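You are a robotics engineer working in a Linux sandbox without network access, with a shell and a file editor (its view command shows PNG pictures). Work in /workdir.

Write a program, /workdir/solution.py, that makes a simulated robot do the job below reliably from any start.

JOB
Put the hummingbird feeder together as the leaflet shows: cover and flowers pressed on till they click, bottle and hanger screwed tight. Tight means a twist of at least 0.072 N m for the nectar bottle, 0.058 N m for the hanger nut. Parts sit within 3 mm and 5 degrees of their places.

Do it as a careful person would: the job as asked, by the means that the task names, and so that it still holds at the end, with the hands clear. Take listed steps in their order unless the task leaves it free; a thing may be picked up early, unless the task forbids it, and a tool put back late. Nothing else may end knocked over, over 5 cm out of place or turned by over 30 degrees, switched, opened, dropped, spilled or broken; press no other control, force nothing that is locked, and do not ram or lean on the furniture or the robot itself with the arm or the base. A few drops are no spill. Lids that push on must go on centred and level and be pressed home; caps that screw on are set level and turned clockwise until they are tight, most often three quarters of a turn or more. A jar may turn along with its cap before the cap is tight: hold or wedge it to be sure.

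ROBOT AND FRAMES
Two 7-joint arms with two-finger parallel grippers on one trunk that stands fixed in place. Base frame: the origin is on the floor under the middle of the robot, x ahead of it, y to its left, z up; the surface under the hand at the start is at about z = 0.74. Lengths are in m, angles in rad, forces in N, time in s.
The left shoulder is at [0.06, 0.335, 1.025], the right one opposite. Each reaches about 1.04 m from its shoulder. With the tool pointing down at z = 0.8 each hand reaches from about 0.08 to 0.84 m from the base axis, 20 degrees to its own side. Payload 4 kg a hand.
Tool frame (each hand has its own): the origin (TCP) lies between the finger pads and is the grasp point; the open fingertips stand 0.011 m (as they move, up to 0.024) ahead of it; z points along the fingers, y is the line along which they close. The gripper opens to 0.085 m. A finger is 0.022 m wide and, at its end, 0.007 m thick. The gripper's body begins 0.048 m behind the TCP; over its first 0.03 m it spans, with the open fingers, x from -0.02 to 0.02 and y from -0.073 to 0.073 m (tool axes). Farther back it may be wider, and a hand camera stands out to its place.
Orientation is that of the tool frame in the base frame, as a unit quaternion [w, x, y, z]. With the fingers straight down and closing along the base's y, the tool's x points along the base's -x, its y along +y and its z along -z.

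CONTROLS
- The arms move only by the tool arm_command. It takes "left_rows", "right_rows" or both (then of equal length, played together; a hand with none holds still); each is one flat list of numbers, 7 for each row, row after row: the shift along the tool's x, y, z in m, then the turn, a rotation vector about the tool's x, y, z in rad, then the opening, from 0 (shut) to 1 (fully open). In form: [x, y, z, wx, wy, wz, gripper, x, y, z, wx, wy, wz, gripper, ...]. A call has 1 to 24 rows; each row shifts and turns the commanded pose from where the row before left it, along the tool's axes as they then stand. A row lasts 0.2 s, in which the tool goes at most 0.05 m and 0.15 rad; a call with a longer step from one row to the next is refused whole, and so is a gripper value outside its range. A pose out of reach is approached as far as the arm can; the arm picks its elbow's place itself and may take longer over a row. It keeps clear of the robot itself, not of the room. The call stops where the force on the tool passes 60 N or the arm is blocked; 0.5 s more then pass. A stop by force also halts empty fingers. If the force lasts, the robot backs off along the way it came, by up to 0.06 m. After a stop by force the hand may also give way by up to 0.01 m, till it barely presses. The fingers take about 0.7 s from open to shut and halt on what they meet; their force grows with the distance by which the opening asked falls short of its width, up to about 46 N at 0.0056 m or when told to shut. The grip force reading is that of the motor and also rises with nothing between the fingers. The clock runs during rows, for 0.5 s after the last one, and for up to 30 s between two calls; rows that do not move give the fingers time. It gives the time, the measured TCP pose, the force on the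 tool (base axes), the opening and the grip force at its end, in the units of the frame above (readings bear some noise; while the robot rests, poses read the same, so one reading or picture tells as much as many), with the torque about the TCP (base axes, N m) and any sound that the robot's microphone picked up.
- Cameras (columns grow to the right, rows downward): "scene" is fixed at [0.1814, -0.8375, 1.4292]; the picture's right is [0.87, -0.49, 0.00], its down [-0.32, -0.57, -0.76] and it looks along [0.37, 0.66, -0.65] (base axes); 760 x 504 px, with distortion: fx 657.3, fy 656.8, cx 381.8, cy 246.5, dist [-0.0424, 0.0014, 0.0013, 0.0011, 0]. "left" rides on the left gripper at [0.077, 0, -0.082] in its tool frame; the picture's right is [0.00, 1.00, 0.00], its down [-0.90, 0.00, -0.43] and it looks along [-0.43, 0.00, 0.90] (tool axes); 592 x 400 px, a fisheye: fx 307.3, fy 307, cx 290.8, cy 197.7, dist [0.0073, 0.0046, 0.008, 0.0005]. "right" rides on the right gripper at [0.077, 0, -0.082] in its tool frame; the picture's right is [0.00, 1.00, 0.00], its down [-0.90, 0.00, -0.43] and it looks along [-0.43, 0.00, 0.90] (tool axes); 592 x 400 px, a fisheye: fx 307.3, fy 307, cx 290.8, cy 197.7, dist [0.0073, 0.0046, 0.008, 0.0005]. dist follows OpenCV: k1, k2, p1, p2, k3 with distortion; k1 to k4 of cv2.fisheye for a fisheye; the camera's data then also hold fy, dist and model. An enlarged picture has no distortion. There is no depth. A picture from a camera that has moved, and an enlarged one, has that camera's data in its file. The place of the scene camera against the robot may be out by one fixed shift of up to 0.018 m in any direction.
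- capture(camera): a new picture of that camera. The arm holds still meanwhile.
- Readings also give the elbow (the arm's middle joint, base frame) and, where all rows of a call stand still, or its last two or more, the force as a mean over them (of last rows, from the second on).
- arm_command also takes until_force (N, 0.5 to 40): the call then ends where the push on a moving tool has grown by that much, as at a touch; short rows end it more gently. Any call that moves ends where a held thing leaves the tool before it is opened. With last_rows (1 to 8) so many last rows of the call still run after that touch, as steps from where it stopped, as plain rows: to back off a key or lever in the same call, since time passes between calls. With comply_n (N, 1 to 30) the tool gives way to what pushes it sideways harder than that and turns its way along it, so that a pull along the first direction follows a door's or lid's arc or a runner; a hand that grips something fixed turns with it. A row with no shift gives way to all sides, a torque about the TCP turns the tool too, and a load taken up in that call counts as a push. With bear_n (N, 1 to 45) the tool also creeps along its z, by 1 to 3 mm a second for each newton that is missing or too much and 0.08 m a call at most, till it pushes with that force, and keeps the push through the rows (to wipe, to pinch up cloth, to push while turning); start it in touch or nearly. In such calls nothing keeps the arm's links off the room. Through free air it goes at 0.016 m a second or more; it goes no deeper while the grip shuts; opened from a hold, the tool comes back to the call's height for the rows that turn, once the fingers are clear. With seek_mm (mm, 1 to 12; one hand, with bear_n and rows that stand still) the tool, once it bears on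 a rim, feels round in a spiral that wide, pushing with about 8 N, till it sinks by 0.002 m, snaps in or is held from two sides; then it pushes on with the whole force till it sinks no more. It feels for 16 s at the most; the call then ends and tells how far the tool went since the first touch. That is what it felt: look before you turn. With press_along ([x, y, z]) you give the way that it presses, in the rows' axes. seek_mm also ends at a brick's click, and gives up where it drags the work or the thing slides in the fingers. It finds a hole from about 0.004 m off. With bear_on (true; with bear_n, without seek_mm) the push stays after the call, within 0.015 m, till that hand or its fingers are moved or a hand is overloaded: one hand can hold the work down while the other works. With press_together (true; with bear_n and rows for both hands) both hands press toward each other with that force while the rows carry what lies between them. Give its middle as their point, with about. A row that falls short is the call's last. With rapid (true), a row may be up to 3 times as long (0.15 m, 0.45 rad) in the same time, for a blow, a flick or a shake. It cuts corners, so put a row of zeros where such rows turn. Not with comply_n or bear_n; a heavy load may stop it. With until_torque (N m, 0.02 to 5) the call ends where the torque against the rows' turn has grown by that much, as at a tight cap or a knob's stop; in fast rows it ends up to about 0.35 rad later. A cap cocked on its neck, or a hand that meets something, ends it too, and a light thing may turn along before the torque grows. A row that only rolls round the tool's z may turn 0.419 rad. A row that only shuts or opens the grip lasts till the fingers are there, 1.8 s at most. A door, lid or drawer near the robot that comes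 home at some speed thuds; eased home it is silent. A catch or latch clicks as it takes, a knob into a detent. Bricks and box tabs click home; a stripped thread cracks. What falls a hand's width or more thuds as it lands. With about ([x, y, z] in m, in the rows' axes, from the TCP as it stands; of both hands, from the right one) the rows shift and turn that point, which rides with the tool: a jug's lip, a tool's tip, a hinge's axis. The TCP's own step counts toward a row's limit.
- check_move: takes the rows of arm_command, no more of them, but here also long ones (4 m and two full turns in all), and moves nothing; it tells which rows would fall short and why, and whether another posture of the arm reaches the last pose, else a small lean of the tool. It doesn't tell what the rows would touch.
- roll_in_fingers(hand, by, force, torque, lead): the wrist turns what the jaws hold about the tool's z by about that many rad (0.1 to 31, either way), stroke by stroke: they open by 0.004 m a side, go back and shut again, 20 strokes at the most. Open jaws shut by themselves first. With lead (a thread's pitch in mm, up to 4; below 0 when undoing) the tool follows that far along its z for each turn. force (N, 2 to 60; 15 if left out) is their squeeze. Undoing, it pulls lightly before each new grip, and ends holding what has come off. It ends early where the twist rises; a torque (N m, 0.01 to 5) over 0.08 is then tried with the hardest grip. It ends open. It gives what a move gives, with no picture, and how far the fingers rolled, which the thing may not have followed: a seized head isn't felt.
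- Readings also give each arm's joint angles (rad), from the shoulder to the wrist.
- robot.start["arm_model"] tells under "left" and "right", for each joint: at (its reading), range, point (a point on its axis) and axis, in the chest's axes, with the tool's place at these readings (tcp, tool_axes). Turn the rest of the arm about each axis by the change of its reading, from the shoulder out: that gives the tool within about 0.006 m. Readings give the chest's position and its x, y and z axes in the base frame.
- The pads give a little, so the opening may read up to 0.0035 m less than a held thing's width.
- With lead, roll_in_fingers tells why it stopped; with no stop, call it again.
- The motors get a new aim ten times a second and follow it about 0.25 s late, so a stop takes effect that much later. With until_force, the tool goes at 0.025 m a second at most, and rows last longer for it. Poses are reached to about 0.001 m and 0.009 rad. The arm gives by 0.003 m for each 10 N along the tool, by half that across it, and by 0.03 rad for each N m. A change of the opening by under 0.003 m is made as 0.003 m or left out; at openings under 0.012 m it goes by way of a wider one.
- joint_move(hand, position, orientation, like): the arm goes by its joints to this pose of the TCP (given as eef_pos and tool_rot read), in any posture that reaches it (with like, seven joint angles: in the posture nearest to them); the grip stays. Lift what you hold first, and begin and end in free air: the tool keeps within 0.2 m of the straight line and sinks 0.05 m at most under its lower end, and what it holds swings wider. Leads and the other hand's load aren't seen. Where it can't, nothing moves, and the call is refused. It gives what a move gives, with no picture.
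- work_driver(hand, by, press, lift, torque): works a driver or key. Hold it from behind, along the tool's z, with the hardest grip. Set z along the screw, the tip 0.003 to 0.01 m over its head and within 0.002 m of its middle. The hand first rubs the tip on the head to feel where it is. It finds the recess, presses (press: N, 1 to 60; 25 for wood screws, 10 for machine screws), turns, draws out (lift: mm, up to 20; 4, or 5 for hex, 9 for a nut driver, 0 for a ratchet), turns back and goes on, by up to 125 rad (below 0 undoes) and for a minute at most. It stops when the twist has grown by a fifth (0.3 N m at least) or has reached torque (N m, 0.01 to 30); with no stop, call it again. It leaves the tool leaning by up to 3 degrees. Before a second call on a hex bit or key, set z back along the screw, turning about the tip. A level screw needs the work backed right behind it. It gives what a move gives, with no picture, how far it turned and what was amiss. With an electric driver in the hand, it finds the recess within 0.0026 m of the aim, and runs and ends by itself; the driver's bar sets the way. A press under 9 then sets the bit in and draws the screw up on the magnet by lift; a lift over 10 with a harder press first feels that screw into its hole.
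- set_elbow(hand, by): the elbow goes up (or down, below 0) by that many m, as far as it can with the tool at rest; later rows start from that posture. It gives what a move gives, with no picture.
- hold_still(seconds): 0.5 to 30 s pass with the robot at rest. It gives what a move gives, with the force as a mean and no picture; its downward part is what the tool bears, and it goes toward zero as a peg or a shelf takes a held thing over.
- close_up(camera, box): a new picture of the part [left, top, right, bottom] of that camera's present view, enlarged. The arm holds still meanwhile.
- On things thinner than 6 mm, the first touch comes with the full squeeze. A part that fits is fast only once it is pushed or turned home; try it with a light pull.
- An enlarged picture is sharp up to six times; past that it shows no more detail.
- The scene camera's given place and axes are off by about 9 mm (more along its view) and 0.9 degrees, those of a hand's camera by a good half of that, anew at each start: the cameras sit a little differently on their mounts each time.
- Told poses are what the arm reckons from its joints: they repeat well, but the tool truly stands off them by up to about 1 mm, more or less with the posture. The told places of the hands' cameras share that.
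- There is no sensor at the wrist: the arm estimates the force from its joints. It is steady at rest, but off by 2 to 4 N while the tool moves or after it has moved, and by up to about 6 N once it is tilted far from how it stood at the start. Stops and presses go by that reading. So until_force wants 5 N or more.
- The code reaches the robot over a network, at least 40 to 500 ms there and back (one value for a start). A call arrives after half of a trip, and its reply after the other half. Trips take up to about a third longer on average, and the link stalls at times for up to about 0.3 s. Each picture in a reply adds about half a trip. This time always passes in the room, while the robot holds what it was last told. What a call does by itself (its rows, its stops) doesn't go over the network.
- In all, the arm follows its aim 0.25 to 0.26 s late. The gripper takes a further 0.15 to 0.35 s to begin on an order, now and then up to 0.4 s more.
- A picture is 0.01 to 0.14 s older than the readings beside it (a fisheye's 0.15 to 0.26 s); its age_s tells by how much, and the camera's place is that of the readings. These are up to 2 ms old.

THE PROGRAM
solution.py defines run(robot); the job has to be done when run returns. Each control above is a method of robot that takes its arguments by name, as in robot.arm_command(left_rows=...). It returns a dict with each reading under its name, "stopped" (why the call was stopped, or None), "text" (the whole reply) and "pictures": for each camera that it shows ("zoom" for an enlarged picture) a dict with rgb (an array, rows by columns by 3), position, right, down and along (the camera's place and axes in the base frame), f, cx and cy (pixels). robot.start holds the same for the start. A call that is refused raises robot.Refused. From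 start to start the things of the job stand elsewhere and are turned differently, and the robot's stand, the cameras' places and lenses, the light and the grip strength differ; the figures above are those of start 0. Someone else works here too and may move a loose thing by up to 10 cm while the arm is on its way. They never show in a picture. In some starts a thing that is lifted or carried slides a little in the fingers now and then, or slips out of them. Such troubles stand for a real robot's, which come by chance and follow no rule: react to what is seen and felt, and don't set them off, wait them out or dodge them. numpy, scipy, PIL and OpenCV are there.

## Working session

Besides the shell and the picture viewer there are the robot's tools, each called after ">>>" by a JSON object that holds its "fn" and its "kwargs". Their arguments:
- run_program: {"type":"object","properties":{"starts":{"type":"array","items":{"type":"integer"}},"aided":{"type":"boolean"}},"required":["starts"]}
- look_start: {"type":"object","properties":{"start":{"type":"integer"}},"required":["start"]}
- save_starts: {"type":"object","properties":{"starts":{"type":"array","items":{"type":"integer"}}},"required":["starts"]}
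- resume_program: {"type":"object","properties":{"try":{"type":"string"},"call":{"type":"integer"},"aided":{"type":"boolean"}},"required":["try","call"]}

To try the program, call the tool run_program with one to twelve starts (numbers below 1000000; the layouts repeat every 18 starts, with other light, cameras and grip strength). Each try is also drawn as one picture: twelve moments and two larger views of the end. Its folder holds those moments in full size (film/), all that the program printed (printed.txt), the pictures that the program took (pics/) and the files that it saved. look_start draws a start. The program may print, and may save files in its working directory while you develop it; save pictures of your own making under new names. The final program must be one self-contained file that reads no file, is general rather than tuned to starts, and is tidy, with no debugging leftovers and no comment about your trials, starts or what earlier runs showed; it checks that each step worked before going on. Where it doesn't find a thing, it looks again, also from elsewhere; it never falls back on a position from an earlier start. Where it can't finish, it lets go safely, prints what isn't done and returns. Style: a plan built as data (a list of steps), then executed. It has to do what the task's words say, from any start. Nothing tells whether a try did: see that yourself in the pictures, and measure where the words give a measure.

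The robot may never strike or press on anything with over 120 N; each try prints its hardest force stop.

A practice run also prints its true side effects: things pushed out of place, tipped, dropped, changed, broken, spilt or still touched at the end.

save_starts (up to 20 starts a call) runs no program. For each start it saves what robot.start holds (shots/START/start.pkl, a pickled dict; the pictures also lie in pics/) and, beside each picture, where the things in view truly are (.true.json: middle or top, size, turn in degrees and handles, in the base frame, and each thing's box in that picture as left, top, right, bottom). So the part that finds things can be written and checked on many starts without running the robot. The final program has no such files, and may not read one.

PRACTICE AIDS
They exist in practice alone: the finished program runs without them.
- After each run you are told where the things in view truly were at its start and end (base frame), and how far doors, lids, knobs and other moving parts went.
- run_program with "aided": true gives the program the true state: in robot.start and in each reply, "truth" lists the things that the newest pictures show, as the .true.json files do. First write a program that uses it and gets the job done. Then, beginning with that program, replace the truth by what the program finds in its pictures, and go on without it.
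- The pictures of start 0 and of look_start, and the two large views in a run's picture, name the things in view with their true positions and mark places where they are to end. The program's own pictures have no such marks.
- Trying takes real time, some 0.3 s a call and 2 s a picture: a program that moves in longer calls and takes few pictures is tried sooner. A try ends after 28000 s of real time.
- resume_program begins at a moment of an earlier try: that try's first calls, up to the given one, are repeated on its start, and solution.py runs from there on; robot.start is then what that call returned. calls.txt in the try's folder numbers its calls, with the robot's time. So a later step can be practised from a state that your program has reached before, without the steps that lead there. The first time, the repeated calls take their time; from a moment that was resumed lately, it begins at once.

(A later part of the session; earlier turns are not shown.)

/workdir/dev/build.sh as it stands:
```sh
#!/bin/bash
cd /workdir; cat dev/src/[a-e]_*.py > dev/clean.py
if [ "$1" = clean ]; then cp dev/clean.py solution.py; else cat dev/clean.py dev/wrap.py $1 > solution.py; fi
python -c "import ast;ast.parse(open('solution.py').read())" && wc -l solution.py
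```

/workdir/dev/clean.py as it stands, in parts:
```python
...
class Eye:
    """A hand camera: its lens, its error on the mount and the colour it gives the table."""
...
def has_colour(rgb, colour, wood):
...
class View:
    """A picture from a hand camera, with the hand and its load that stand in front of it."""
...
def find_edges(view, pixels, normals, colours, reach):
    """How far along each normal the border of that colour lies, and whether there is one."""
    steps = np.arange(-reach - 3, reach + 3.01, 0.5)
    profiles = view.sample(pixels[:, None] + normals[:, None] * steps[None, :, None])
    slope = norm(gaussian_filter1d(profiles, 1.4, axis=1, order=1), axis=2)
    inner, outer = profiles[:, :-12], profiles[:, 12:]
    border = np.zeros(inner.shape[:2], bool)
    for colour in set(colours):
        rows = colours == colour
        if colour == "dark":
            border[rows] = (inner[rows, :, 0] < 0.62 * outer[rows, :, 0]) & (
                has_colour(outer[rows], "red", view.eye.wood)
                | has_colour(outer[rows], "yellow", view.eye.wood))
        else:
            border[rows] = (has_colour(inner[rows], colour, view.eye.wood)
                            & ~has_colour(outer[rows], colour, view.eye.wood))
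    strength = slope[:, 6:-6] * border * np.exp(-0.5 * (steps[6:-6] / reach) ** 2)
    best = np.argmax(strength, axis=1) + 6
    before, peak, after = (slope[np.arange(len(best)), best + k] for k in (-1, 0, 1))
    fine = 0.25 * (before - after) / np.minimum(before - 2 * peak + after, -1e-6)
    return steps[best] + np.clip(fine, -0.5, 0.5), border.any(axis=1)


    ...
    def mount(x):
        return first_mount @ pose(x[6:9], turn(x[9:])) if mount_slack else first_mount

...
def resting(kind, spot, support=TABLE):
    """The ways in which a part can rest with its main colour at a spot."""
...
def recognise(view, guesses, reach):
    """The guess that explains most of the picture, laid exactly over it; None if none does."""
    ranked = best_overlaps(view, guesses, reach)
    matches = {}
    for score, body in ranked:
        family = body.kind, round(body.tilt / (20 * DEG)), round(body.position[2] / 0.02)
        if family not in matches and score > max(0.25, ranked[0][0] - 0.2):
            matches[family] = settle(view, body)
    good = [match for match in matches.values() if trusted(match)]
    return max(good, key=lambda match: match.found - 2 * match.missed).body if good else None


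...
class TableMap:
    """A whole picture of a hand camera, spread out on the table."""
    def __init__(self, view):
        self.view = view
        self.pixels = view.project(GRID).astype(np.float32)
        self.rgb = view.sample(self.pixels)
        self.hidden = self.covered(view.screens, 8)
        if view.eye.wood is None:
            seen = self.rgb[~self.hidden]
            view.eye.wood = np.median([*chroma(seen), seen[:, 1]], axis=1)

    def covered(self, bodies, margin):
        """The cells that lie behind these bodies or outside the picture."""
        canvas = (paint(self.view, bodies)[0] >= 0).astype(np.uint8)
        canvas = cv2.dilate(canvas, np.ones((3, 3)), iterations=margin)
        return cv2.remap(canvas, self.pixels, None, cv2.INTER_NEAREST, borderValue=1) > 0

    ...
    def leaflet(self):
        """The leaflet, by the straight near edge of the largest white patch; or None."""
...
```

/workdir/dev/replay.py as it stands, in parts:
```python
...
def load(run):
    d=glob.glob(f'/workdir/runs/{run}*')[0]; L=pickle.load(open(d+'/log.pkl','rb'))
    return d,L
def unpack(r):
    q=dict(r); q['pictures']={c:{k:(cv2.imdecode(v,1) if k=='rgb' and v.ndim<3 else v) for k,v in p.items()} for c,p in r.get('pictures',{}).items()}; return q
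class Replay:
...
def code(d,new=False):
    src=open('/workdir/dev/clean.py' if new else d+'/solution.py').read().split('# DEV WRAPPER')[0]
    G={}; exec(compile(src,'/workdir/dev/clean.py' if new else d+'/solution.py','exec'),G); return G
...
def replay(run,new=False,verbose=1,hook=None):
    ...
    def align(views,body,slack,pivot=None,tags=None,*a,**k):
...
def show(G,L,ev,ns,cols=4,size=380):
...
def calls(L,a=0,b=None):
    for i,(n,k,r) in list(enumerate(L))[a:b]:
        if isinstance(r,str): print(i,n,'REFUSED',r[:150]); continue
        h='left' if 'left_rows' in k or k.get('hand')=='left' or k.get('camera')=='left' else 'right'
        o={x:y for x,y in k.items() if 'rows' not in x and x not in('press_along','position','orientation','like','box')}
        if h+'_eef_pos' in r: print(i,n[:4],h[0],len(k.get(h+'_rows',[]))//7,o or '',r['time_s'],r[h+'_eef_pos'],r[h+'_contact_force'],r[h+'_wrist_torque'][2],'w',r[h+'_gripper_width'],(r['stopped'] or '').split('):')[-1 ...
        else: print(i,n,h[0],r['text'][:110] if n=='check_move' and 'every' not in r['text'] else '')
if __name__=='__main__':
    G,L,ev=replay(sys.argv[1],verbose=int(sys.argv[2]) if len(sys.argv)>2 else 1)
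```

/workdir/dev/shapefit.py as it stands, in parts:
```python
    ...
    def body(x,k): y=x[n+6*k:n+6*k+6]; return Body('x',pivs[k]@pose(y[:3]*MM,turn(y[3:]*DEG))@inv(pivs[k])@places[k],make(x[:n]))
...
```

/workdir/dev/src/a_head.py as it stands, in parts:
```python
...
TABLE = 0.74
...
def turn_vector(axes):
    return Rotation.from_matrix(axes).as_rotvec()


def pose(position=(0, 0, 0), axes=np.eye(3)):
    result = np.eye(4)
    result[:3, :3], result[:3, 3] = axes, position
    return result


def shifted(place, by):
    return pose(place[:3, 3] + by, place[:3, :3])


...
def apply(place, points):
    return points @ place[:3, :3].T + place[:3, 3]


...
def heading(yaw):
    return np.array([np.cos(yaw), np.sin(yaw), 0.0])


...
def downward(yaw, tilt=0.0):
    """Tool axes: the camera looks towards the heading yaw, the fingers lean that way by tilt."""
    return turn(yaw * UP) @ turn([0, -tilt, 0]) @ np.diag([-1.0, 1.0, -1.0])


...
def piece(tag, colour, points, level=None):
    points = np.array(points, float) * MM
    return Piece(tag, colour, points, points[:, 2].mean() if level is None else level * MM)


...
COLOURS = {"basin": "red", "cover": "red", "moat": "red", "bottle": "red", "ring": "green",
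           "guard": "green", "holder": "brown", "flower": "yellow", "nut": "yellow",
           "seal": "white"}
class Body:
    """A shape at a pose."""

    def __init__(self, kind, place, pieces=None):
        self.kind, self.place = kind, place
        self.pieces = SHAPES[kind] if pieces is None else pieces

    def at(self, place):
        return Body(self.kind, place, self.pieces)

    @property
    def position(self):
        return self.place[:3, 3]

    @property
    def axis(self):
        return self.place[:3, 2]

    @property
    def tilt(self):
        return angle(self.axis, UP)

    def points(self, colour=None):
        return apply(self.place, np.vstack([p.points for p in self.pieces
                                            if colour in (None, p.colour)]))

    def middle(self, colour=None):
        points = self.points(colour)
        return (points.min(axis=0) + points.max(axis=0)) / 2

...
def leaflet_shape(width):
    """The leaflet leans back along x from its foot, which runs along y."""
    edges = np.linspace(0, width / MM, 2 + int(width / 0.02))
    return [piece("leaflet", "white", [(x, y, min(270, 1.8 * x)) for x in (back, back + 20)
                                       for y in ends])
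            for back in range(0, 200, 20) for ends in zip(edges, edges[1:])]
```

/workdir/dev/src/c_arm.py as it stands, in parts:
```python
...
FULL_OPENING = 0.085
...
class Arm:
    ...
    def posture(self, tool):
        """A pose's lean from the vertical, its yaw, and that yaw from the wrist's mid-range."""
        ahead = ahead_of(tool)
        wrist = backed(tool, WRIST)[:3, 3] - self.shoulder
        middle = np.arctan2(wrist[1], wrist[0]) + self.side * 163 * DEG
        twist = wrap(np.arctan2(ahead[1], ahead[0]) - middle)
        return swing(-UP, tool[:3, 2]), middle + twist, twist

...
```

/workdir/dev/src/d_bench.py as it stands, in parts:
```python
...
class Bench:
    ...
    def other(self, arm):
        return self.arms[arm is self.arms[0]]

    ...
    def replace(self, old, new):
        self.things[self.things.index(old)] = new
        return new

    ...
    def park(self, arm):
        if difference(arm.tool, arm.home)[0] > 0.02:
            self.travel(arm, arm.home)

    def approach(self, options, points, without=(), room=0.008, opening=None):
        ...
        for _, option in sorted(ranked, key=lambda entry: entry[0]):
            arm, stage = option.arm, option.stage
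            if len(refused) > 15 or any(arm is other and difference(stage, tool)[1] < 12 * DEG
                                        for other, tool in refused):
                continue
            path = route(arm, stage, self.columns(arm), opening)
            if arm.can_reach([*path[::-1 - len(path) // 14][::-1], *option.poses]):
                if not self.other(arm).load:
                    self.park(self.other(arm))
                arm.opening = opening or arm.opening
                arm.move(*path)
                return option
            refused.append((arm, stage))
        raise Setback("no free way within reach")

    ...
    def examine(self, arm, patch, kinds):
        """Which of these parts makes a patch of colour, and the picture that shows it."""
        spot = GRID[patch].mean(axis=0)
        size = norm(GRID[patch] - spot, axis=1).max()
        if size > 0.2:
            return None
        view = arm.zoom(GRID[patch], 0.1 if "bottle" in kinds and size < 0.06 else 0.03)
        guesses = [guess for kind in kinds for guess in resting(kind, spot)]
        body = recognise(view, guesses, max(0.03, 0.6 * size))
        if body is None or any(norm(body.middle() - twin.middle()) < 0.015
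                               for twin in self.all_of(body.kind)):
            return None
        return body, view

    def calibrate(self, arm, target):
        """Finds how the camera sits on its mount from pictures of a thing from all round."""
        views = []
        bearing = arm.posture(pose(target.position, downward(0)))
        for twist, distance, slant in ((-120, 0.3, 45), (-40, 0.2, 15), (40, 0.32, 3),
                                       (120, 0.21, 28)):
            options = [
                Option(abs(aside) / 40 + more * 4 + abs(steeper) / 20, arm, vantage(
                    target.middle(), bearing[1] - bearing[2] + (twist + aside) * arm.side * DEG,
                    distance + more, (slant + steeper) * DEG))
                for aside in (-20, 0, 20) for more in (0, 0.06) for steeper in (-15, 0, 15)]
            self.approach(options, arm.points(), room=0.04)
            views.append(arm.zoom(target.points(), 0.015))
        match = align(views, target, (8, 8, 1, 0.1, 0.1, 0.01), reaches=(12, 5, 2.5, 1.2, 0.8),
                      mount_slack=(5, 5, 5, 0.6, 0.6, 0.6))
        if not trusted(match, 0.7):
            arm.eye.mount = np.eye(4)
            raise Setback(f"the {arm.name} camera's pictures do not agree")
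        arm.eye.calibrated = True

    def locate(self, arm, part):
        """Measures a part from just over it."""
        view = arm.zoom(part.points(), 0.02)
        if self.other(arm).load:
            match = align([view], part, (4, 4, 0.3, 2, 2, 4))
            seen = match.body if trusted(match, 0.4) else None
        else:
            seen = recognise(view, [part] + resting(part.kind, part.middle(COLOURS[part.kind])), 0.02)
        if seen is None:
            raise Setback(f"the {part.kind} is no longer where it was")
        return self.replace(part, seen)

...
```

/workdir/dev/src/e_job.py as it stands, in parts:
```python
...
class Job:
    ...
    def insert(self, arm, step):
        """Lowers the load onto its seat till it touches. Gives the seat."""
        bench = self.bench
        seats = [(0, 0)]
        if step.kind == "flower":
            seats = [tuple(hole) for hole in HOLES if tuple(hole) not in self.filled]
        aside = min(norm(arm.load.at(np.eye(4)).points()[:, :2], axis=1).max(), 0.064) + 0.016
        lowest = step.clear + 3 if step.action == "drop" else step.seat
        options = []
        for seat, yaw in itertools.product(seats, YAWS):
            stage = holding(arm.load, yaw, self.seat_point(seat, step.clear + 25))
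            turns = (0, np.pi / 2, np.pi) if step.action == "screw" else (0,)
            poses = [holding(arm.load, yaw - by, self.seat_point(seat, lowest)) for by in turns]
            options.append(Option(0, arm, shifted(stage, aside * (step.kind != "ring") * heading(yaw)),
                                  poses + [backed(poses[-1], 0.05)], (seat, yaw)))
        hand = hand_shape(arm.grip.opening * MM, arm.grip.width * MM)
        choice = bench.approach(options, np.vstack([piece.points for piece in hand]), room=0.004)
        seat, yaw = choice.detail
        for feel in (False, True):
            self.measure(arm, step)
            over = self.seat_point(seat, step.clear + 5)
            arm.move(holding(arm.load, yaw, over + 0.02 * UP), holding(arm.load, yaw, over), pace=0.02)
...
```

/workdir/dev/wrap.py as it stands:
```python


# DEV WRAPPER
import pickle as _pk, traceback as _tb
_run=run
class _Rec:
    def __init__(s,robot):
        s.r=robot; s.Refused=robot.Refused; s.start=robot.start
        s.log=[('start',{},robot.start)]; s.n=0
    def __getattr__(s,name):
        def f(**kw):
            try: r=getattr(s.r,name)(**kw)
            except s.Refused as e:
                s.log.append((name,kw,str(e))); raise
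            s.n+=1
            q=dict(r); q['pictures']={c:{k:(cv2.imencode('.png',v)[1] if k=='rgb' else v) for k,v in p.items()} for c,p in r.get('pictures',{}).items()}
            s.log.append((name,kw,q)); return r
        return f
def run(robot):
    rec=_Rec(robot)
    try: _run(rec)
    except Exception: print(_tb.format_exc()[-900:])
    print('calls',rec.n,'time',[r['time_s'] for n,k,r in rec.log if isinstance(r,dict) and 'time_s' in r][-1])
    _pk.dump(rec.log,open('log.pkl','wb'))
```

```bash
cd /workdir; cat > /tmp/r.py <<'E'
exec(open('/workdir/dev/replay.py').read().split("if __name__")[0])
def hook(G,rp): rp.L=rp.L[:110]
G,L,ev=replay('018',verbose=2,hook=hook)
calls(L,0,75)
show(G,L,ev,[e['n'] for e in ev if e['kind']=='ring'][:4])
E
python /tmp/r.py
```

```text
9 examine seal [0.876 0.052 0.733] tilt 0.0 moved [3.3 1.9 1.2] fit 31/156 err [527.7   9.   -6.8] tilt 0
18 examine basin [ 0.564 -0.097  0.731] tilt 0.0 moved [ 5.4 -9.  -9. ] fit 453/4 err [-0.6 -4.  -9. ] tilt 0
19 examine moat [0.36  0.139 0.733] tilt 0.0 moved [-0.6 -2.9 -7. ] fit 161/6 err [-0.5 -1.  -7.2] tilt 0
20 examine bottle [0.31  0.367 0.765] tilt 89.4 moved [-0.8 -3.5 -2.4] fit 465/84 err [ 0.7 -1.6 -2.6] tilt 89
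23 examine flower [ 0.449 -0.082  0.763] tilt 180.0 moved [ 0.1 -0.5  1.2] fit 86/32 err [-1.3 -7.4  1.2] tilt 0
23 examine flower [ 0.444 -0.06   0.751] tilt 87.5 moved [-0.1  0.2 -0.9] fit 99/15 err [-3.6  4.5  0.4] tilt 0
23 examine flower [ 0.445 -0.062  0.747] tilt 79.3 moved [-1.   3.4  3.9] fit 82/34 err [-3.3  1.8 -1.8] tilt 0
23 examine flower [ 0.448 -0.077  0.734] tilt 0.0 moved [ 0.4 -5.7 -6.2] fit 121/11 err [-2.3 -1.9 -6. ] tilt 0
23 examine nut [ 0.445 -0.064  0.754] tilt 108.8 moved [ 0.6  0.6 -0.4] fit 64/86 err [ -64.6 -450.2   -0.5] tilt 108
23 examine nut [ 0.449 -0.081  0.74 ] tilt 0.0 moved [ 0.1 -0.3  0.5] fit 38/171 err [ -64.4 -449.    12.2] tilt 108
24 examine flower [ 0.44  -0.129  0.735] tilt 0.0 moved [ 1.3 -6.  -5. ] fit 110/26 err [-2.9  0.2 -4.8] tilt 0
24 examine flower [ 0.434 -0.144  0.748] tilt 82.1 moved [-0.3 -2.1 -3.8] fit 80/56 err [-4.8 -5.3 -1.5] tilt 0
24 examine flower [ 0.441 -0.136  0.763] tilt 180.0 moved [ 0.1 -0.6  1.2] fit 83/41 err [-1.9 -7.1  1.2] tilt 0
24 examine flower [ 0.439 -0.116  0.745] tilt 68.7 moved [-0.1  1.4  1.6] fit 84/48 err [-2.9  2.7 -2.1] tilt 0
24 examine nut [ 0.438 -0.119  0.754] tilt 108.7 moved [ 0.7  0.3 -0.6] fit 62/83 err [ -71.4 -505.    -0.6] tilt 108
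24 examine nut [ 0.44  -0.135  0.742] tilt 0.0 moved [-1.6  0.7  1.9] fit 46/152 err [ -73.2 -502.6   13.6] tilt 108
25 examine flower [ 0.371 -0.116  0.748] tilt 82.8 moved [ 0.4 -1.6 -3.4] fit 112/18 err [-2.7  4.6 -1.2] tilt 0
25 examine flower [ 0.37  -0.134  0.733] tilt 0.0 moved [-0.5 -7.6 -7.4] fit 130/13 err [-3.  -2.4 -7.2] tilt 0
25 examine flower [ 0.37  -0.139  0.764] tilt 180.0 moved [0.2 0.4 1.4] fit 93/37 err [-3.1 -6.9  1.4] tilt 0
25 examine nut [ 0.371 -0.121  0.753] tilt 108.8 moved [ 0.7 -0.3 -1.1] fit 76/86 err [-143.1 -507.8   -1.1] tilt 108
25 examine flower [ 0.37  -0.117  0.747] tilt 79.2 moved [-0.3  2.3  3.8] fit 115/13 err [-2.8  3.8 -1.9] tilt 0
25 examine nut [ 0.369 -0.137  0.742] tilt 0.0 moved [-0.7  1.3  1.6] fit 39/152 err [-143.7 -504.6   13.3] tilt 108
26 examine flower [ 0.319 -0.097  0.752] tilt 91.0 moved [ 1.2 -1.5  0.5] fit 83/67 err [-5.8 -3.3  1.1] tilt 0
26 examine flower [ 0.329 -0.089  0.765] tilt 180.0 moved [0.2 1.1 3.2] fit 83/43 err [-3.  -4.4  3.2] tilt 0
26 examine flower [ 0.33  -0.084  0.736] tilt 0.0 moved [-0.2 -3.6 -4.5] fit 127/26 err [-2.4  0.7 -4.3] tilt 0
26 examine flower [ 0.318 -0.096  0.739] tilt 54.9 moved [-0.3 -4.6 -4.7] fit 88/55 err [-6.7 -5.8 -6. ] tilt 0
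26 examine nut [ 0.332 -0.075  0.753] tilt 108.9 moved [ 0.3 -1.4 -1.2] fit 53/124 err [-185.  -460.9   -1.3] tilt 108
26 examine nut [ 0.328 -0.089  0.743] tilt 0.0 moved [0.5 2.3 3.1] fit 49/177 err [-184.5 -456.9   14.8] tilt 108
27 examine flower [ 0.42  -0.026  0.765] tilt 180.0 moved [-0.8  2.   2.9] fit 85/24 err [-1.3 -4.6  2.9] tilt 0
27 examine flower [ 0.417 -0.007  0.751] tilt 95.4 moved [-1.9 -0.9 -0.7] fit 77/36 err [-2.2  2.9 -0.9] tilt 0
27 examine flower [ 0.43  -0.029  0.739] tilt 48.3 moved [-1.8 -6.6 -3.8] fit 84/43 err [ 2.1 -4.1 -4.1] tilt 0
27 examine flower [ 0.42  -0.023  0.733] tilt 0.0 moved [ 0.2 -5.  -6.9] fit 102/24 err [-1.5 -2.3 -6.7] tilt 0
27 examine nut [ 0.419 -0.025  0.742] tilt 0.0 moved [-0.9  2.2  2.2] fit 31/165 err [ -93.9 -393.1   13.9] tilt 108
27 examine nut [ 0.42  -0.007  0.754] tilt 108.8 moved [ 0.7 -0.4  0. ] fit 51/138 err [ -92.9 -394.    -0. ] tilt 108
28 examine nut [0.528 0.379 0.747] tilt 108.8 moved [ 1.7  1.7 -6.9] fit 164/14 err [ 1.5 -1.7 -6.9] tilt 108
28 examine flower [0.516 0.359 0.743] tilt 53.7 moved [-1.7 -0.7 -0.3] fit 36/67 err [ 96.5 388.8  -1.4] tilt 0
28 examine flower [0.523 0.374 0.76 ] tilt 180.0 moved [ 2.1  0.4 -1.9] fit 22/65 err [102.3 394.6  -1.9] tilt 0
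28 examine flower [0.523 0.389 0.752] tilt 87.9 moved [ 2.2  0.1 -0.1] fit 36/75 err [ 98.5 399.4   1.1] tilt 0
28 examine nut [0.524 0.375 0.739] tilt 0.0 moved [ 3.2  2.6 -1.1] fit 36/70 err [10.9  7.4 10.6] tilt 108
29 examine seal [0.347 0.041 0.73 ] tilt 0.0 moved [-0.3 -0.3 -1.6] fit 220/-0 err [-1.3 -2.2 -9.6] tilt 0
33 examine cover [ 0.593 -0.273  0.738] tilt 0.0 moved [ 1.8  0.9 -2. ] fit 547/13 err [ 3.2 -1.3 -2.2] tilt 0
34 examine guard [ 0.559 -0.488  0.738] tilt 0.0 moved [ 2.1 -0.8 -1.8] fit 330/0 err [ 4.1 -1.3 -1.8] tilt 0
35 examine ring [0.594 0.154 0.735] tilt 0.0 moved [ 0.9  5.  -4.9] fit 1481/600 err [ 2.3 -0.5 -4.6] tilt 0
36 examine holder [ 0.438 -0.297  0.737] tilt 0.0 moved [ 0.5  0.2 -3.1] fit 533/16 err [ 3.4 -1.8 -3.1] tilt 0
37 examine flower [ 0.338 -0.408  0.767] tilt 180.0 moved [0.3 2.1 4.9] fit 96/-0 err [ 2.7 -3.8  4.9] tilt 0
37 examine flower [ 0.332 -0.417  0.742] tilt 47.6 moved [-1.1  2.4 -1. ] fit 107/10 err [ 0.9 -6.4 -1.2] tilt 0
37 examine flower [ 0.338 -0.406  0.736] tilt 0.0 moved [-0.4 -0.8 -3.6] fit 115/-0 err [ 3.2 -2.4 -3.4] tilt 0
50 calibrate basin [ 0.565 -0.093  0.732] tilt 0.0 moved [0.4 3.6 0.6] fit 1366/375 err [-0.2 -0.4 -8.4] tilt 0
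18 take_stock basin [ 0.556 -0.084  0.74 ] tilt 0.0 moved [ 0.1 -0.7 -0. ] fit 159/300 err [-9.3  8.6 -0. ] tilt 0
19 take_stock moat [0.359 0.147 0.74 ] tilt 0.0 moved [ 1.6  1.6 -0. ] fit 94/73 err [-1.   6.6 -0.2] tilt 0
20 take_stock bottle [0.309 0.369 0.767] tilt 89.2 moved [-0.8 -3.4 -0.4] fit 365/178 err [-1.1  0.4 -0.5] tilt 89
23 take_stock flower [ 0.442 -0.054  0.75 ] tilt 88.5 moved [-3.3 -0.8 -1.6] fit 94/15 err [-6.1 10.3 -0.6] tilt 0
23 take_stock flower [ 0.445 -0.074  0.762] tilt 180.0 moved [-1.1  1.5 -0. ] fit 48/68 err [-5.3  0.8 -0. ] tilt 0
23 take_stock flower [ 0.442 -0.055  0.747] tilt 74.4 moved [-0.9  3.1  4.1] fit 66/48 err [-6.4  9.2 -0.7] tilt 0
23 take_stock flower [ 0.444 -0.064  0.74 ] tilt 0.0 moved [ 0.6  1.  -0. ] fit 76/57 err [-5.7 10.5  0.2] tilt 0
24 take_stock flower [ 0.45  -0.131  0.749] tilt 80.2 moved [-0.9 -1.6 -2.9] fit 74/60 err [-1.2  5.  -0.2] tilt 0
24 take_stock flower [ 0.436 -0.107  0.747] tilt 70.2 moved [0.4 3.5 3.5] fit 75/47 err [-5.5 11.9 -0.5] tilt 0
24 take_stock flower [ 0.437 -0.116  0.74 ] tilt 0.0 moved [ 0.4  1.2 -0. ] fit 96/39 err [-6.2 13.5  0.2] tilt 0
24 take_stock flower [ 0.439 -0.13   0.762] tilt 180.0 moved [ 0.1 -0.6 -0. ] fit 77/43 err [-4.4 -1.  -0. ] tilt 0
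25 take_stock flower [ 0.379 -0.136  0.748] tilt 77.6 moved [-1.  -2.  -3.9] fit 88/56 err [-1.1  4.  -0.7] tilt 0
25 take_stock flower [ 0.368 -0.118  0.74 ] tilt 0.0 moved [-0.1  0.5 -0. ] fit 101/46 err [-4.6 13.5  0.2] tilt 0
25 take_stock flower [ 0.368 -0.133  0.762] tilt 180.0 moved [ 1.1 -1.4 -0. ] fit 91/40 err [-5.1 -0.9 -0. ] tilt 0
25 take_stock flower [ 0.37  -0.11   0.746] tilt 69.6 moved [-0.9  2.8  2.4] fit 91/45 err [-4.4 11.1 -1.4] tilt 0
26 take_stock flower [ 0.327 -0.085  0.762] tilt 180.0 moved [ 0.4 -0.8  0. ] fit 81/43 err [-4.9 -0.5  0. ] tilt 0
26 take_stock flower [ 0.337 -0.092  0.749] tilt 82.2 moved [-1.2 -0.4 -2.7] fit 75/70 err [-1.2  2.7 -0.3] tilt 0
26 take_stock flower [ 0.317 -0.083  0.742] tilt 50.7 moved [ 1.6 -1.3 -1.2] fit 75/72 err [-7.3  6.3 -1.9] tilt 0
26 take_stock flower [ 0.329 -0.073  0.74 ] tilt 0.0 moved [ 0.2  0.4 -0. ] fit 112/42 err [-3.1 12.3  0.2] tilt 0
27 take_stock flower [ 0.418 -0.022  0.762] tilt 180.0 moved [ 0.1 -0.5  0. ] fit 86/22 err [-3.2 -0.8  0. ] tilt 0
27 take_stock flower [ 0.414 -0.     0.753] tilt 93.9 moved [1.3 1.1 1. ] fit 64/44 err [-4.8 10.   1. ] tilt 0
27 take_stock flower [ 0.428 -0.021  0.741] tilt 49.0 moved [-1.3 -2.4 -1.8] fit 74/54 err [-0.3  3.6 -2.3] tilt 0
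27 take_stock flower [ 0.416 -0.011  0.74 ] tilt 0.0 moved [-0.3 -0.4 -0. ] fit 96/35 err [-4.5  9.7  0.2] tilt 0
28 take_stock nut [0.523 0.38  0.754] tilt 108.9 moved [-0.3  0.8  0. ] fit 144/36 err [-3.3 -1.2 -0.1] tilt 108
28 take_stock nut [0.521 0.377 0.74 ] tilt 0.0 moved [ 1.9  2.  -0. ] fit 37/73 err [ 7.8  9.3 11.7] tilt 108
29 take_stock seal [0.345 0.047 0.732] tilt 0.0 moved [ 0.5  0.  -0. ] fit 216/3 err [-2.6  4.  -8. ] tilt 0
63 calibrate basin [ 0.567 -0.092  0.733] tilt 0.1 moved [3.  5.  1.9] fit 1414/283 err [ 2.3  1.1 -7.1] tilt 0
33 take_stock cover [ 0.589 -0.272  0.74 ] tilt 0.0 moved [ 1.2  1.1 -0.1] fit 333/226 err [-1.4  0.1 -0.3] tilt 0
34 take_stock guard [ 0.555 -0.484  0.74 ] tilt 0.0 moved [ 0.7  0.1 -0.1] fit 241/89 err [-0.3  2.7 -0.1] tilt 0
35 take_stock ring [0.589 0.146 0.74 ] tilt 0.0 moved [-0.1 -0.3 -0. ] fit 550/1557 err [-3.  -8.4  0.3] tilt 0
36 take_stock holder [ 0.436 -0.293  0.74 ] tilt 0.0 moved [ 1.6 -0.2 -0. ] fit 334/210 err [ 0.8  1.5 -0. ] tilt 0
37 take_stock flower [ 0.335 -0.406  0.762] tilt 180.0 moved [0.3 0.3 0. ] fit 96/0 err [-0.2 -2.   0. ] tilt 0
37 take_stock flower [ 0.334 -0.416  0.742] tilt 49.6 moved [ 0.5  0.8 -1.4] fit 103/16 err [-0.1 -4.  -1.9] tilt 0
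37 take_stock flower [ 0.336 -0.402  0.74 ] tilt 0.0 moved [-0.3  0.2 -0. ] fit 110/7 err [1.3 2.  0.2] tilt 0
66 locate basin [ 0.566 -0.093  0.731] tilt 0.0 moved [-0.9  0.7  0.1] fit 321/70 err [ 1.5  0.3 -8.9] tilt 0
76 locate basin [ 0.559 -0.079  0.732] tilt 0.3 moved [-0.1  0.8  0.1] fit 273/115 err [ 1.5  0.9 -8.4] tilt 0
80 locate ring [0.591 0.152 0.735] tilt 0.0 moved [-0.6  0.6 -0.2] fit 962/938 err [-1.1 -1.6 -4.8] tilt 0
>>> [80] ring: the ring is no longer where it was
90 examine seal [0.873 0.056 0.732] tilt 0.0 moved [2.2 0.7 0. ] fit 25/157 err [524.8  13.5  -8. ] tilt 0
101 examine basin [ 0.549 -0.072  0.74 ] tilt 0.0 moved [ 0.  -1.5 -0. ] fit 150/308 err [-9.5  7.8 -0. ] tilt 0
102 examine moat [0.359 0.146 0.74 ] tilt 0.0 moved [ 0.2  1.9 -0. ] fit 96/71 err [-1.   6.3 -0.2] tilt 0
103 examine bottle [0.309 0.369 0.767] tilt 89.3 moved [-2.5 -2.9 -0.3] fit 359/184 err [-1.   0.2 -0.5] tilt 89
104 examine ring [0.587 0.155 0.74 ] tilt 0.0 moved [ 0.4 -0.5 -0. ] fit 674/1328 err [-5.2  1.   0.3] tilt 0
109 examine flower [ 0.458 -0.079  0.749] tilt 81.4 moved [-1.1 -0.6 -2.5] fit 63/67 err [-1.4  2.4 -0. ] tilt 0
109 examine flower [ 0.446 -0.077  0.762] tilt 180.0 moved [-0.1 -1.4 -0. ] fit 85/32 err [-3.7 -2.4 -0. ] tilt 0
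109 examine flower [ 0.444 -0.065  0.74 ] tilt 0.0 moved [ 0.5  1.  -0. ] fit 91/37 err [-6.1 10.3  0.2] tilt 0
109 examine flower [ 0.456 -0.078  0.744] tilt 61.7 moved [ 0.3 -2.6  1.2] fit 65/65 err [-1.4  2.9 -1.2] tilt 0
109 examine nut [ 0.446 -0.056  0.754] tilt 108.8 moved [-0.   1.2  0. ] fit 70/100 err [ -66.5 -442.8   -0.1] tilt 108
109 examine nut [ 0.446 -0.075  0.74 ] tilt 0.0 moved [ 0.3 -1.   0. ] fit 40/125 err [ -66.8 -443.4   11.7] tilt 108
log ends
0 star r 0  0.0 [0.4751, -0.266, 1.0467] [0.0, 0.0, 0.0] 0.0 w 0.0852  
1 join l 0 {'hand': 'left'} 3.2 [0.3796, 0.4603, 1.0599] [-0.3, -0.9, 1.2] 0.05 w 0.0852  
2 join r 0 {'hand': 'right'} 5.9 [0.3798, -0.46, 1.0603] [1.8, 1.8, -0.9] -0.11 w 0.0852  
3 arm_ l 14  9.3 [0.6404, 0.2694, 1.0609] [0.2, -0.3, 0.6] 0.0 w 0.0852  
4 capture l 
5 close_up l 
6 close_up l 
7 close_up l 
8 close_up l 
9 close_up l 
10 close_up l 
11 close_up l 
12 arm_ l 14  15.0 [0.3796, 0.459, 1.0597] [0.1, 0.6, -1.4] 0.03 w 0.0852  
13 arm_ r 14  18.6 [0.6406, -0.27, 1.0589] [-1.1, 0.9, -0.6] -0.16 w 0.0852  
14 capture r 
15 arm_ r 14  22.3 [0.3794, -0.4601, 1.0603] [1.1, 1.4, -0.5] -0.01 w 0.0852  
16 arm_ l 12  25.4 [0.4599, 0.2991, 1.0594] [-0.1, 1.0, -0.5] -0.02 w 0.0852  
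17 capture l 
18 close_up l 
19 close_up l 
20 close_up l 
21 close_up l 
22 close_up l 
23 close_up l 
24 close_up l 
25 close_up l 
26 close_up l 
27 close_up l 
28 close_up l 
29 close_up l 
30 arm_ l 12  34.0 [0.3799, 0.46, 1.0596] [1.2, 0.1, -1.8] -0.1 w 0.0852  
31 arm_ r 12  37.1 [0.4602, -0.2995, 1.0594] [-0.6, 1.1, -1.5] -0.03 w 0.0852  
32 capture r 
33 close_up r 
34 close_up r 
35 close_up r 
36 close_up r 
37 close_up r 
38 check_move l 
39 arm_ r 12  42.8 [0.3801, -0.4608, 1.0599] [0.8, 2.7, -0.4] 0.05 w 0.0852  
40 arm_ l 16  46.8 [0.4495, -0.1023, 0.9002] [0.2, -1.9, 2.6] 0.17 w 0.0852  
41 close_up l 
42 check_move l 
43 arm_ l 14  50.6 [0.5684, -0.0714, 0.8577] [0.7, -0.2, 0.8] 0.01 w 0.0852  
44 close_up l 
45 check_move l 
46 arm_ l 11  54.0 [0.5065, -0.079, 0.9831] [1.8, -0.7, -1.0] 0.15 w 0.0852  
47 close_up l 
48 check_move l 
49 arm_ l 11  57.2 [0.5744, -0.0777, 0.8499] [0.8, -1.1, -0.2] 0.07 w 0.0852  
50 close_up l 
51 check_move r 
52 arm_ l 21  63.7 [0.3805, 0.461, 1.0606] [1.7, -0.9, -0.2] 0.04 w 0.0852  
53 arm_ r 13  67.7 [0.4553, -0.0627, 0.9027] [0.7, 2.0, -0.2] -0.21 w 0.0852  
54 close_up r 
55 check_move r 
56 arm_ r 14  72.3 [0.5606, -0.121, 0.8568] [-0.3, 1.3, 0.6] -0.19 w 0.0852  
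57 close_up r 
58 check_move r 
59 arm_ r 11  75.6 [0.5033, -0.0985, 0.9829] [0.3, 0.1, -0.4] -0.13 w 0.0852  
60 close_up r 
61 check_move r 
62 arm_ r 12  79.1 [0.5686, -0.1182, 0.8484] [0.1, 1.1, -0.4] -0.12 w 0.0852  
63 close_up r 
64 check_move r 
65 arm_ r 4  83.8 [0.5137, -0.1257, 0.83] [2.0, 1.0, 0.2] 0.02 w 0.0196  
66 close_up r 
67 check_move r 
68 arm_ r 2  85.9 [0.5157, -0.1218, 0.8292] [0.0, 0.3, -1.0] 0.06 w 0.0196  
69 arm_ r 2 {'until_force': 10} 89.0 [0.5154, -0.1223, 0.7702] [1.0, 1.0, 1.9] 0.03 w 0.0196  
70 arm_ r 1  90.4 [0.5154, -0.1223, 0.7702] [-1.1, 0.8, 2.3] 0.03 w 0.004  
71 check_move r 
72 arm_ r 3  92.0 [0.5091, -0.1104, 0.8035] [2.3, 0.9, 0.3] 0.01 w 0.004  
73 arm_ r 9 {'until_force': 5} 94.5 [0.5087, -0.1095, 0.7709] [0.2, 0.8, -1.8] 0.01 w 0.004  
74 arm_ r 1  95.9 [0.5089, -0.1095, 0.7712] [1.2, 0.8, -0.6] 0.05 w 0.02  
```

View /tmp/m.png

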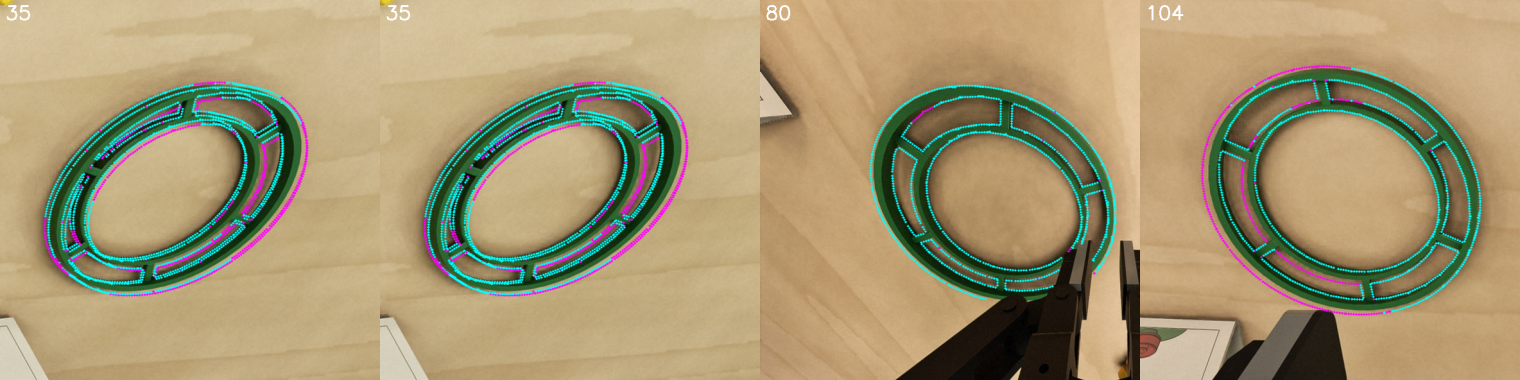

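```bash
cd /workdir; cat > /tmp/r.py <<'E'
exec(open('/workdir/dev/replay.py').read().split("if __name__")[0])
d,L=load('018'); G=code(d,True); globals().update({k:v for k,v in G.items() if k not in('run','overlay')})
ims=[]
for n,h in((4,'left'),(14,'right')):
    p=unpack(L[n][2])['pictures'][h]; e=Eye(p); ch=TableMap(View(p,e,0.085)); lf=ch.leaflet(); print(e.wood, lf and (lf.position,len(lf.pieces)/10*0.02))
    out=ch.rgb.astype(np.uint8).copy(); out[has_colour(ch.rgb,'white',e.wood)]=255
    if lf: c=ch.covered([lf],4); out[c]=out[c]//2+np.array([0,0,120],np.uint8)
    ims.append(out[::-1,::-1,::-1])
cv2.imwrite('/tmp/m.png',np.hstack(ims))
E
python /tmp/r.py
```

```text
[  0.1583  -0.2802 151.38  ] (array([ 0.718, -0.228,  0.74 ]), 0.3)
[  0.106   -0.2632 175.4598] (array([ 0.728, -0.356,  0.74 ]), 0.42)
```

View /tmp/m.png

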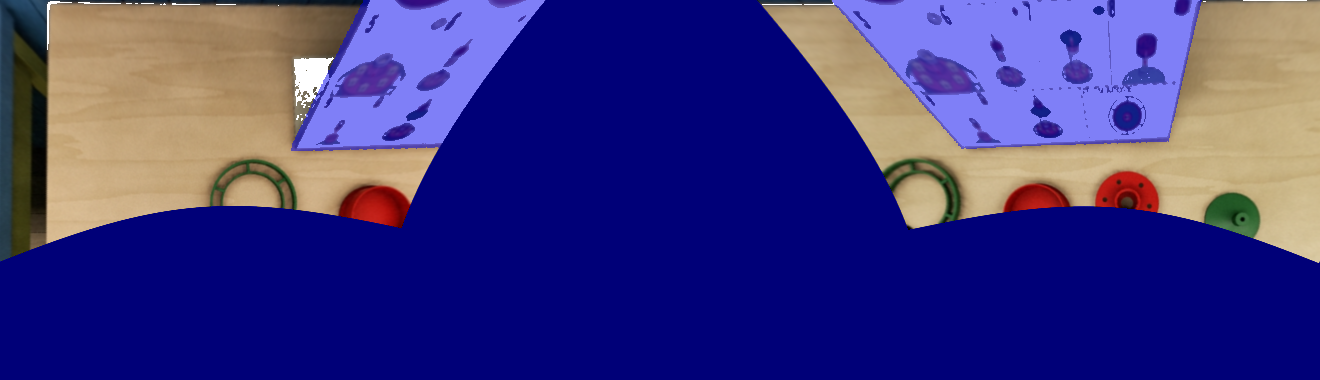

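```bash
cd /workdir; cat > dev/ed.py <<'E'
import glob
def sub(old,new,count=1):
    hits=[f for f in sorted(glob.glob('/workdir/dev/src/*.py')) if old in open(f).read()]
    assert len(hits)==1,(hits,old)
    s=open(hits[0]).read(); assert count!=1 or s.count(old)==1,(s.count(old),old)
    open(hits[0],'w').write(s.replace(old,new))
def between(a,b,new):
    hits=[f for f in sorted(glob.glob('/workdir/dev/src/*.py')) if a in open(f).read()]
    assert len(hits)==1,(hits,a)
    s=open(hits[0]).read(); i=s.index(a); j=s.index(b,i+1) if b else len(s)
    open(hits[0],'w').write(s[:i]+new+s[j:])
E
cat > /tmp/e.py <<'E'
exec(open('/workdir/dev/ed.py').read())
sub('''    return [piece("leaflet", "white", [(x, y, min(270, 1.8 * x)) for x in (back, back + 20)
                                       for y in ends])
''','''    return [piece("leaflet", "white", [(x, y, z) for x in (back, back + 20) for y in ends
                                       for z in (0, min(270, 1.8 * x))])
''')
sub('''        self.hidden = self.covered(view.screens, 8)
''','''        self.hidden = self.covered(view.screens, 8)
        self.hidden[[0, -1]] = self.hidden[:, [0, -1]] = True
''')
sub('''        if size > 0.2:
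            return None
''','''        if size > 3 * max(Body(kind, np.eye(4)).radius for kind in kinds):
            return None
''')
sub('''    def points(self, colour=None):
        return apply(''','''    @property
    def radius(self):
        return max(norm(part.points[:, :2], axis=1).max() for part in self.pieces)

    def points(self, colour=None):
        return apply(''')
sub("min(norm(arm.load.at(np.eye(4)).points()[:, :2], axis=1).max(), 0.064) + 0.016","0.0 if step.kind == \"ring\" else arm.load.radius + 0.016")
sub('''shifted(stage, aside * (step.kind != "ring") * heading(yaw)),''','''shifted(stage, aside * heading(yaw)),''')
sub('''                    self.park(self.other(arm))
                    arm.opening = FULL_OPENING
''','''                    if number >= 2:
                        self.park(self.other(arm))
                    arm.opening = FULL_OPENING
''')
sub('''        views = []
        bearing = arm.posture(pose(target.position, downward(0)))
''','''        target = target.at(pose([*target.position[:2], TABLE]))
        views = []
        _, yaw, off_middle = arm.posture(pose(target.position, downward(0)))
''')
sub("bearing[1] - bearing[2] + (twist","yaw - off_middle + (twist")
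sub("recognise(view, [part] + resting(part.kind, part.middle(COLOURS[part.kind])), 0.02)","recognise(view, resting(part.kind, part.middle(COLOURS[part.kind])), 0.02)")
sub('''            border[rows] = (inner[rows, :, 0] < 0.62 * outer[rows, :, 0]) & (
                has_colour(outer[rows], "red", view.eye.wood)
                | has_colour(outer[rows], "yellow", view.eye.wood))
''','''            darker = inner[rows, :, 0] < 0.62 * outer[rows, :, 0]
            for round_it in ("red", "yellow"):
                border[rows] |= has_colour(outer[rows], round_it, view.eye.wood) & (
                    darker | ~has_colour(inner[rows], round_it, view.eye.wood))
''')
sub('''    return max(good, key=lambda match: match.found - 2 * match.missed).body if good else None
''','''    good.sort(key=lambda match: match.found - 2 * match.missed + 0.02 * (match.body.tilt < 0.1))
    return good[-1].body if good else None
''')
E
python /tmp/e.py; echo 'ATTEMPTS=2' > /tmp/two.py; dev/build.sh /tmp/two.py
cat > /tmp/r.py <<'E'
exec(open('/workdir/dev/replay.py').read().split("if __name__")[0])
d,L=load('018'); G=code(d,True); globals().update({k:v for k,v in G.items() if k not in('run','overlay')})
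for h,c,ns in(('left',17,(41,44,47,50)),('right',32,(54,57,60,63))):
    p=unpack(L[c][2])['pictures'][h]; e=Eye(p); TableMap(View(p,e,0.085))
    V=[View(unpack(L[n][2])['pictures']['zoom'],e,0.085) for n in ns]
    m=align(V,Body('basin',pose((0.564,-0.097,0.74))),(8,8,1,.1,.1,.01),reaches=(12,5,2.5,1.2,0.8),mount_slack=(5,5,5,.6,.6,.6))
    print(m.body.position,m[1:],e.mount[:3,3],turn_vector(e.mount[:3,:3]))
for f in('/tmp/ML.npy','/tmp/MR.npy'): M=np.load(f); print(M[:3,3],turn_vector(M[:3,:3]))
E
python /tmp/r.py
```

```text
1455 solution.py
[ 0.5648 -0.0934  0.7423] (1.67323582296595, np.float64(0.06499055724440805)) [ 0.0029  0.0016 -0.007 ] [-0.0006 -0.0019  0.0034]
[ 0.5662 -0.0923  0.7396] (1.6623809980580155, np.float64(0.06524599129292108)) [ 0.0004 -0.0029 -0.004 ] [-0.0076  0.0024  0.0079]
[ 0.0031 -0.0018 -0.0052] [-0.0068 -0.0025 -0.0099]
[ 0.0006 -0.0015 -0.0033] [-0.0005  0.0002  0.0077]
```

>>> {"fn": "run_program", "kwargs": {"starts": [0,2], "aided": true}}

```text
start 0: the program ran to its end; ended at 143 s after 125 calls; force stops 0; side effects: none; picture: runs/019_start0/film.png
truly, at the start (base frame, m): feeder basin middle [0.565, -0.093, 0.754], turned 106.0 degrees; perch ring middle [0.592, 0.154, 0.747], turned -82.0 degrees; bottle seal middle [0.348, 0.043, 0.744], turned 19.0 degrees; rain guard middle [0.555, -0.487, 0.757], turned 106.0 degrees; ant moat middle [0.36, 0.14, 0.75], turned -116.0 degrees; basin cover middle [0.59, -0.272, 0.756], turned -98.0 degrees; feeder flower middle [0.421, -0.021, 0.751], turned -92.0 degrees; feeder flower middle [0.332, -0.085, 0.751], turned -121.0 degrees; feeder flower middle [0.335, -0.404, 0.751], turned -162.0 degrees; feeder flower middle [0.443, -0.129, 0.751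], turned 30.0 degrees; feeder flower middle [0.373, -0.132, 0.751], turned 9.0 degrees; feeder flower middle [0.45, -0.075, 0.751], turned -143.0 degrees; nectar bottle middle [0.389, 0.348, 0.769], turned 166.0 degrees; hanger nut middle [0.513, 0.368, 0.748], turned -44.0 degrees; flower holder middle [0.435, -0.295, 0.749], turned -90.0 degrees; leaflet middle [0.81, -0.142, 0.873], turned -88.0 degrees
truly, at the end (base frame, m): feeder basin middle [0.558, -0.079, 0.754], turned 106.0 degrees; perch ring middle [0.592, 0.154, 0.747], turned -82.0 degrees; bottle seal middle [0.348, 0.043, 0.744], turned 19.0 degrees; rain guard middle [0.555, -0.487, 0.757], turned 106.0 degrees; ant moat middle [0.36, 0.14, 0.75], turned -116.0 degrees; basin cover middle [0.59, -0.272, 0.756], turned -98.0 degrees; feeder flower middle [0.421, -0.021, 0.751], turned -92.0 degrees; feeder flower middle [0.332, -0.085, 0.751], turned -121.0 degrees; feeder flower middle [0.335, -0.404, 0.751], turned -162.0 degrees; feeder flower middle [0.443, -0.129, 0.751], turned 30.0 degrees; feeder flower middle [0.373, -0.132, 0.751], turned 9.0 degrees; feeder flower middle [0.45, -0.075, 0.751], turned -143.0 degrees; nectar bottle middle [0.389, 0.348, 0.769], turned 166.0 degrees; hanger nut middle [0.513, 0.368, 0.748], turned -44.0 degrees; flower holder middle [0.435, -0.295, 0.749], turned -90.0 degrees
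ring: the ring is no longer where it was
ring: the ring is no longer where it was
Not done: ring, cover, flower, flower, flower, flower, flower, flower, seal, bottle, guard, moat, nut
calls 125 time 143.3

start 2: the program ran to its end; ended at 161 s after 225 calls; force stops 0; side effects: none; picture: runs/019_start2/film.png
truly, at the start (base frame, m): feeder basin middle [0.541, -0.005, 0.754], turned -94.0 degrees; perch ring middle [0.579, 0.225, 0.747], turned 174.0 degrees; bottle seal middle [0.346, -0.025, 0.744], turned 4.0 degrees; rain guard middle [0.59, -0.389, 0.757], turned 22.0 degrees; ant moat middle [0.426, 0.071, 0.75], turned 155.0 degrees; basin cover middle [0.609, -0.181, 0.756], turned -101.0 degrees; feeder flower middle [0.407, -0.078, 0.751], turned -64.0 degrees; feeder flower middle [0.488, -0.122, 0.751], turned 97.0 degrees; feeder flower middle [0.405, -0.412, 0.751], turned 96.0 degrees; feeder flower middle [0.661, -0.017, 0.751], turned 88.0 degrees; feeder flower middle [0.349, -0.078, 0.751], turned -2.0 degrees; feeder flower middle [0.437, -0.142, 0.751], turned -129.0 degrees; nectar bottle middle [0.39, 0.266, 0.769], turned 98.0 degrees; hanger nut middle [0.713, 0.422, 0.748], turned -159.0 degrees; flower holder middle [0.435, -0.245, 0.749], turned -90.0 degrees; leaflet middle [0.827, -0.033, 0.873], turned -86.0 degrees
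truly, at the end (base frame, m): feeder basin middle [0.543, -0.005, 0.754], turned -94.0 degrees; perch ring middle [0.544, -0.004, 0.753], turned 164.0 degrees; bottle seal middle [0.346, -0.025, 0.744], turned 4.0 degrees; rain guard middle [0.59, -0.389, 0.757], turned 22.0 degrees; ant moat middle [0.426, 0.071, 0.75], turned 155.0 degrees; basin cover middle [0.609, -0.181, 0.756], turned -101.0 degrees; feeder flower middle [0.407, -0.078, 0.751], turned -64.0 degrees; feeder flower middle [0.488, -0.122, 0.751], turned 97.0 degrees; feeder flower middle [0.405, -0.412, 0.751], turned 96.0 degrees; feeder flower middle [0.661, -0.017, 0.751], turned 88.0 degrees; feeder flower middle [0.349, -0.078, 0.751], turned -2.0 degrees; feeder flower middle [0.437, -0.142, 0.751], turned -129.0 degrees; nectar bottle middle [0.39, 0.266, 0.769], turned 98.0 degrees; hanger nut middle [0.713, 0.422, 0.748], turned -159.0 degrees; flower holder middle [0.435, -0.245, 0.749], turned -90.0 degrees
cover: the cover is no longer where it was
cover: the cover is no longer where it was
Not done: cover, flower, flower, flower, flower, flower, flower, seal, bottle, guard, moat, nut
calls 225 time 160.5
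```

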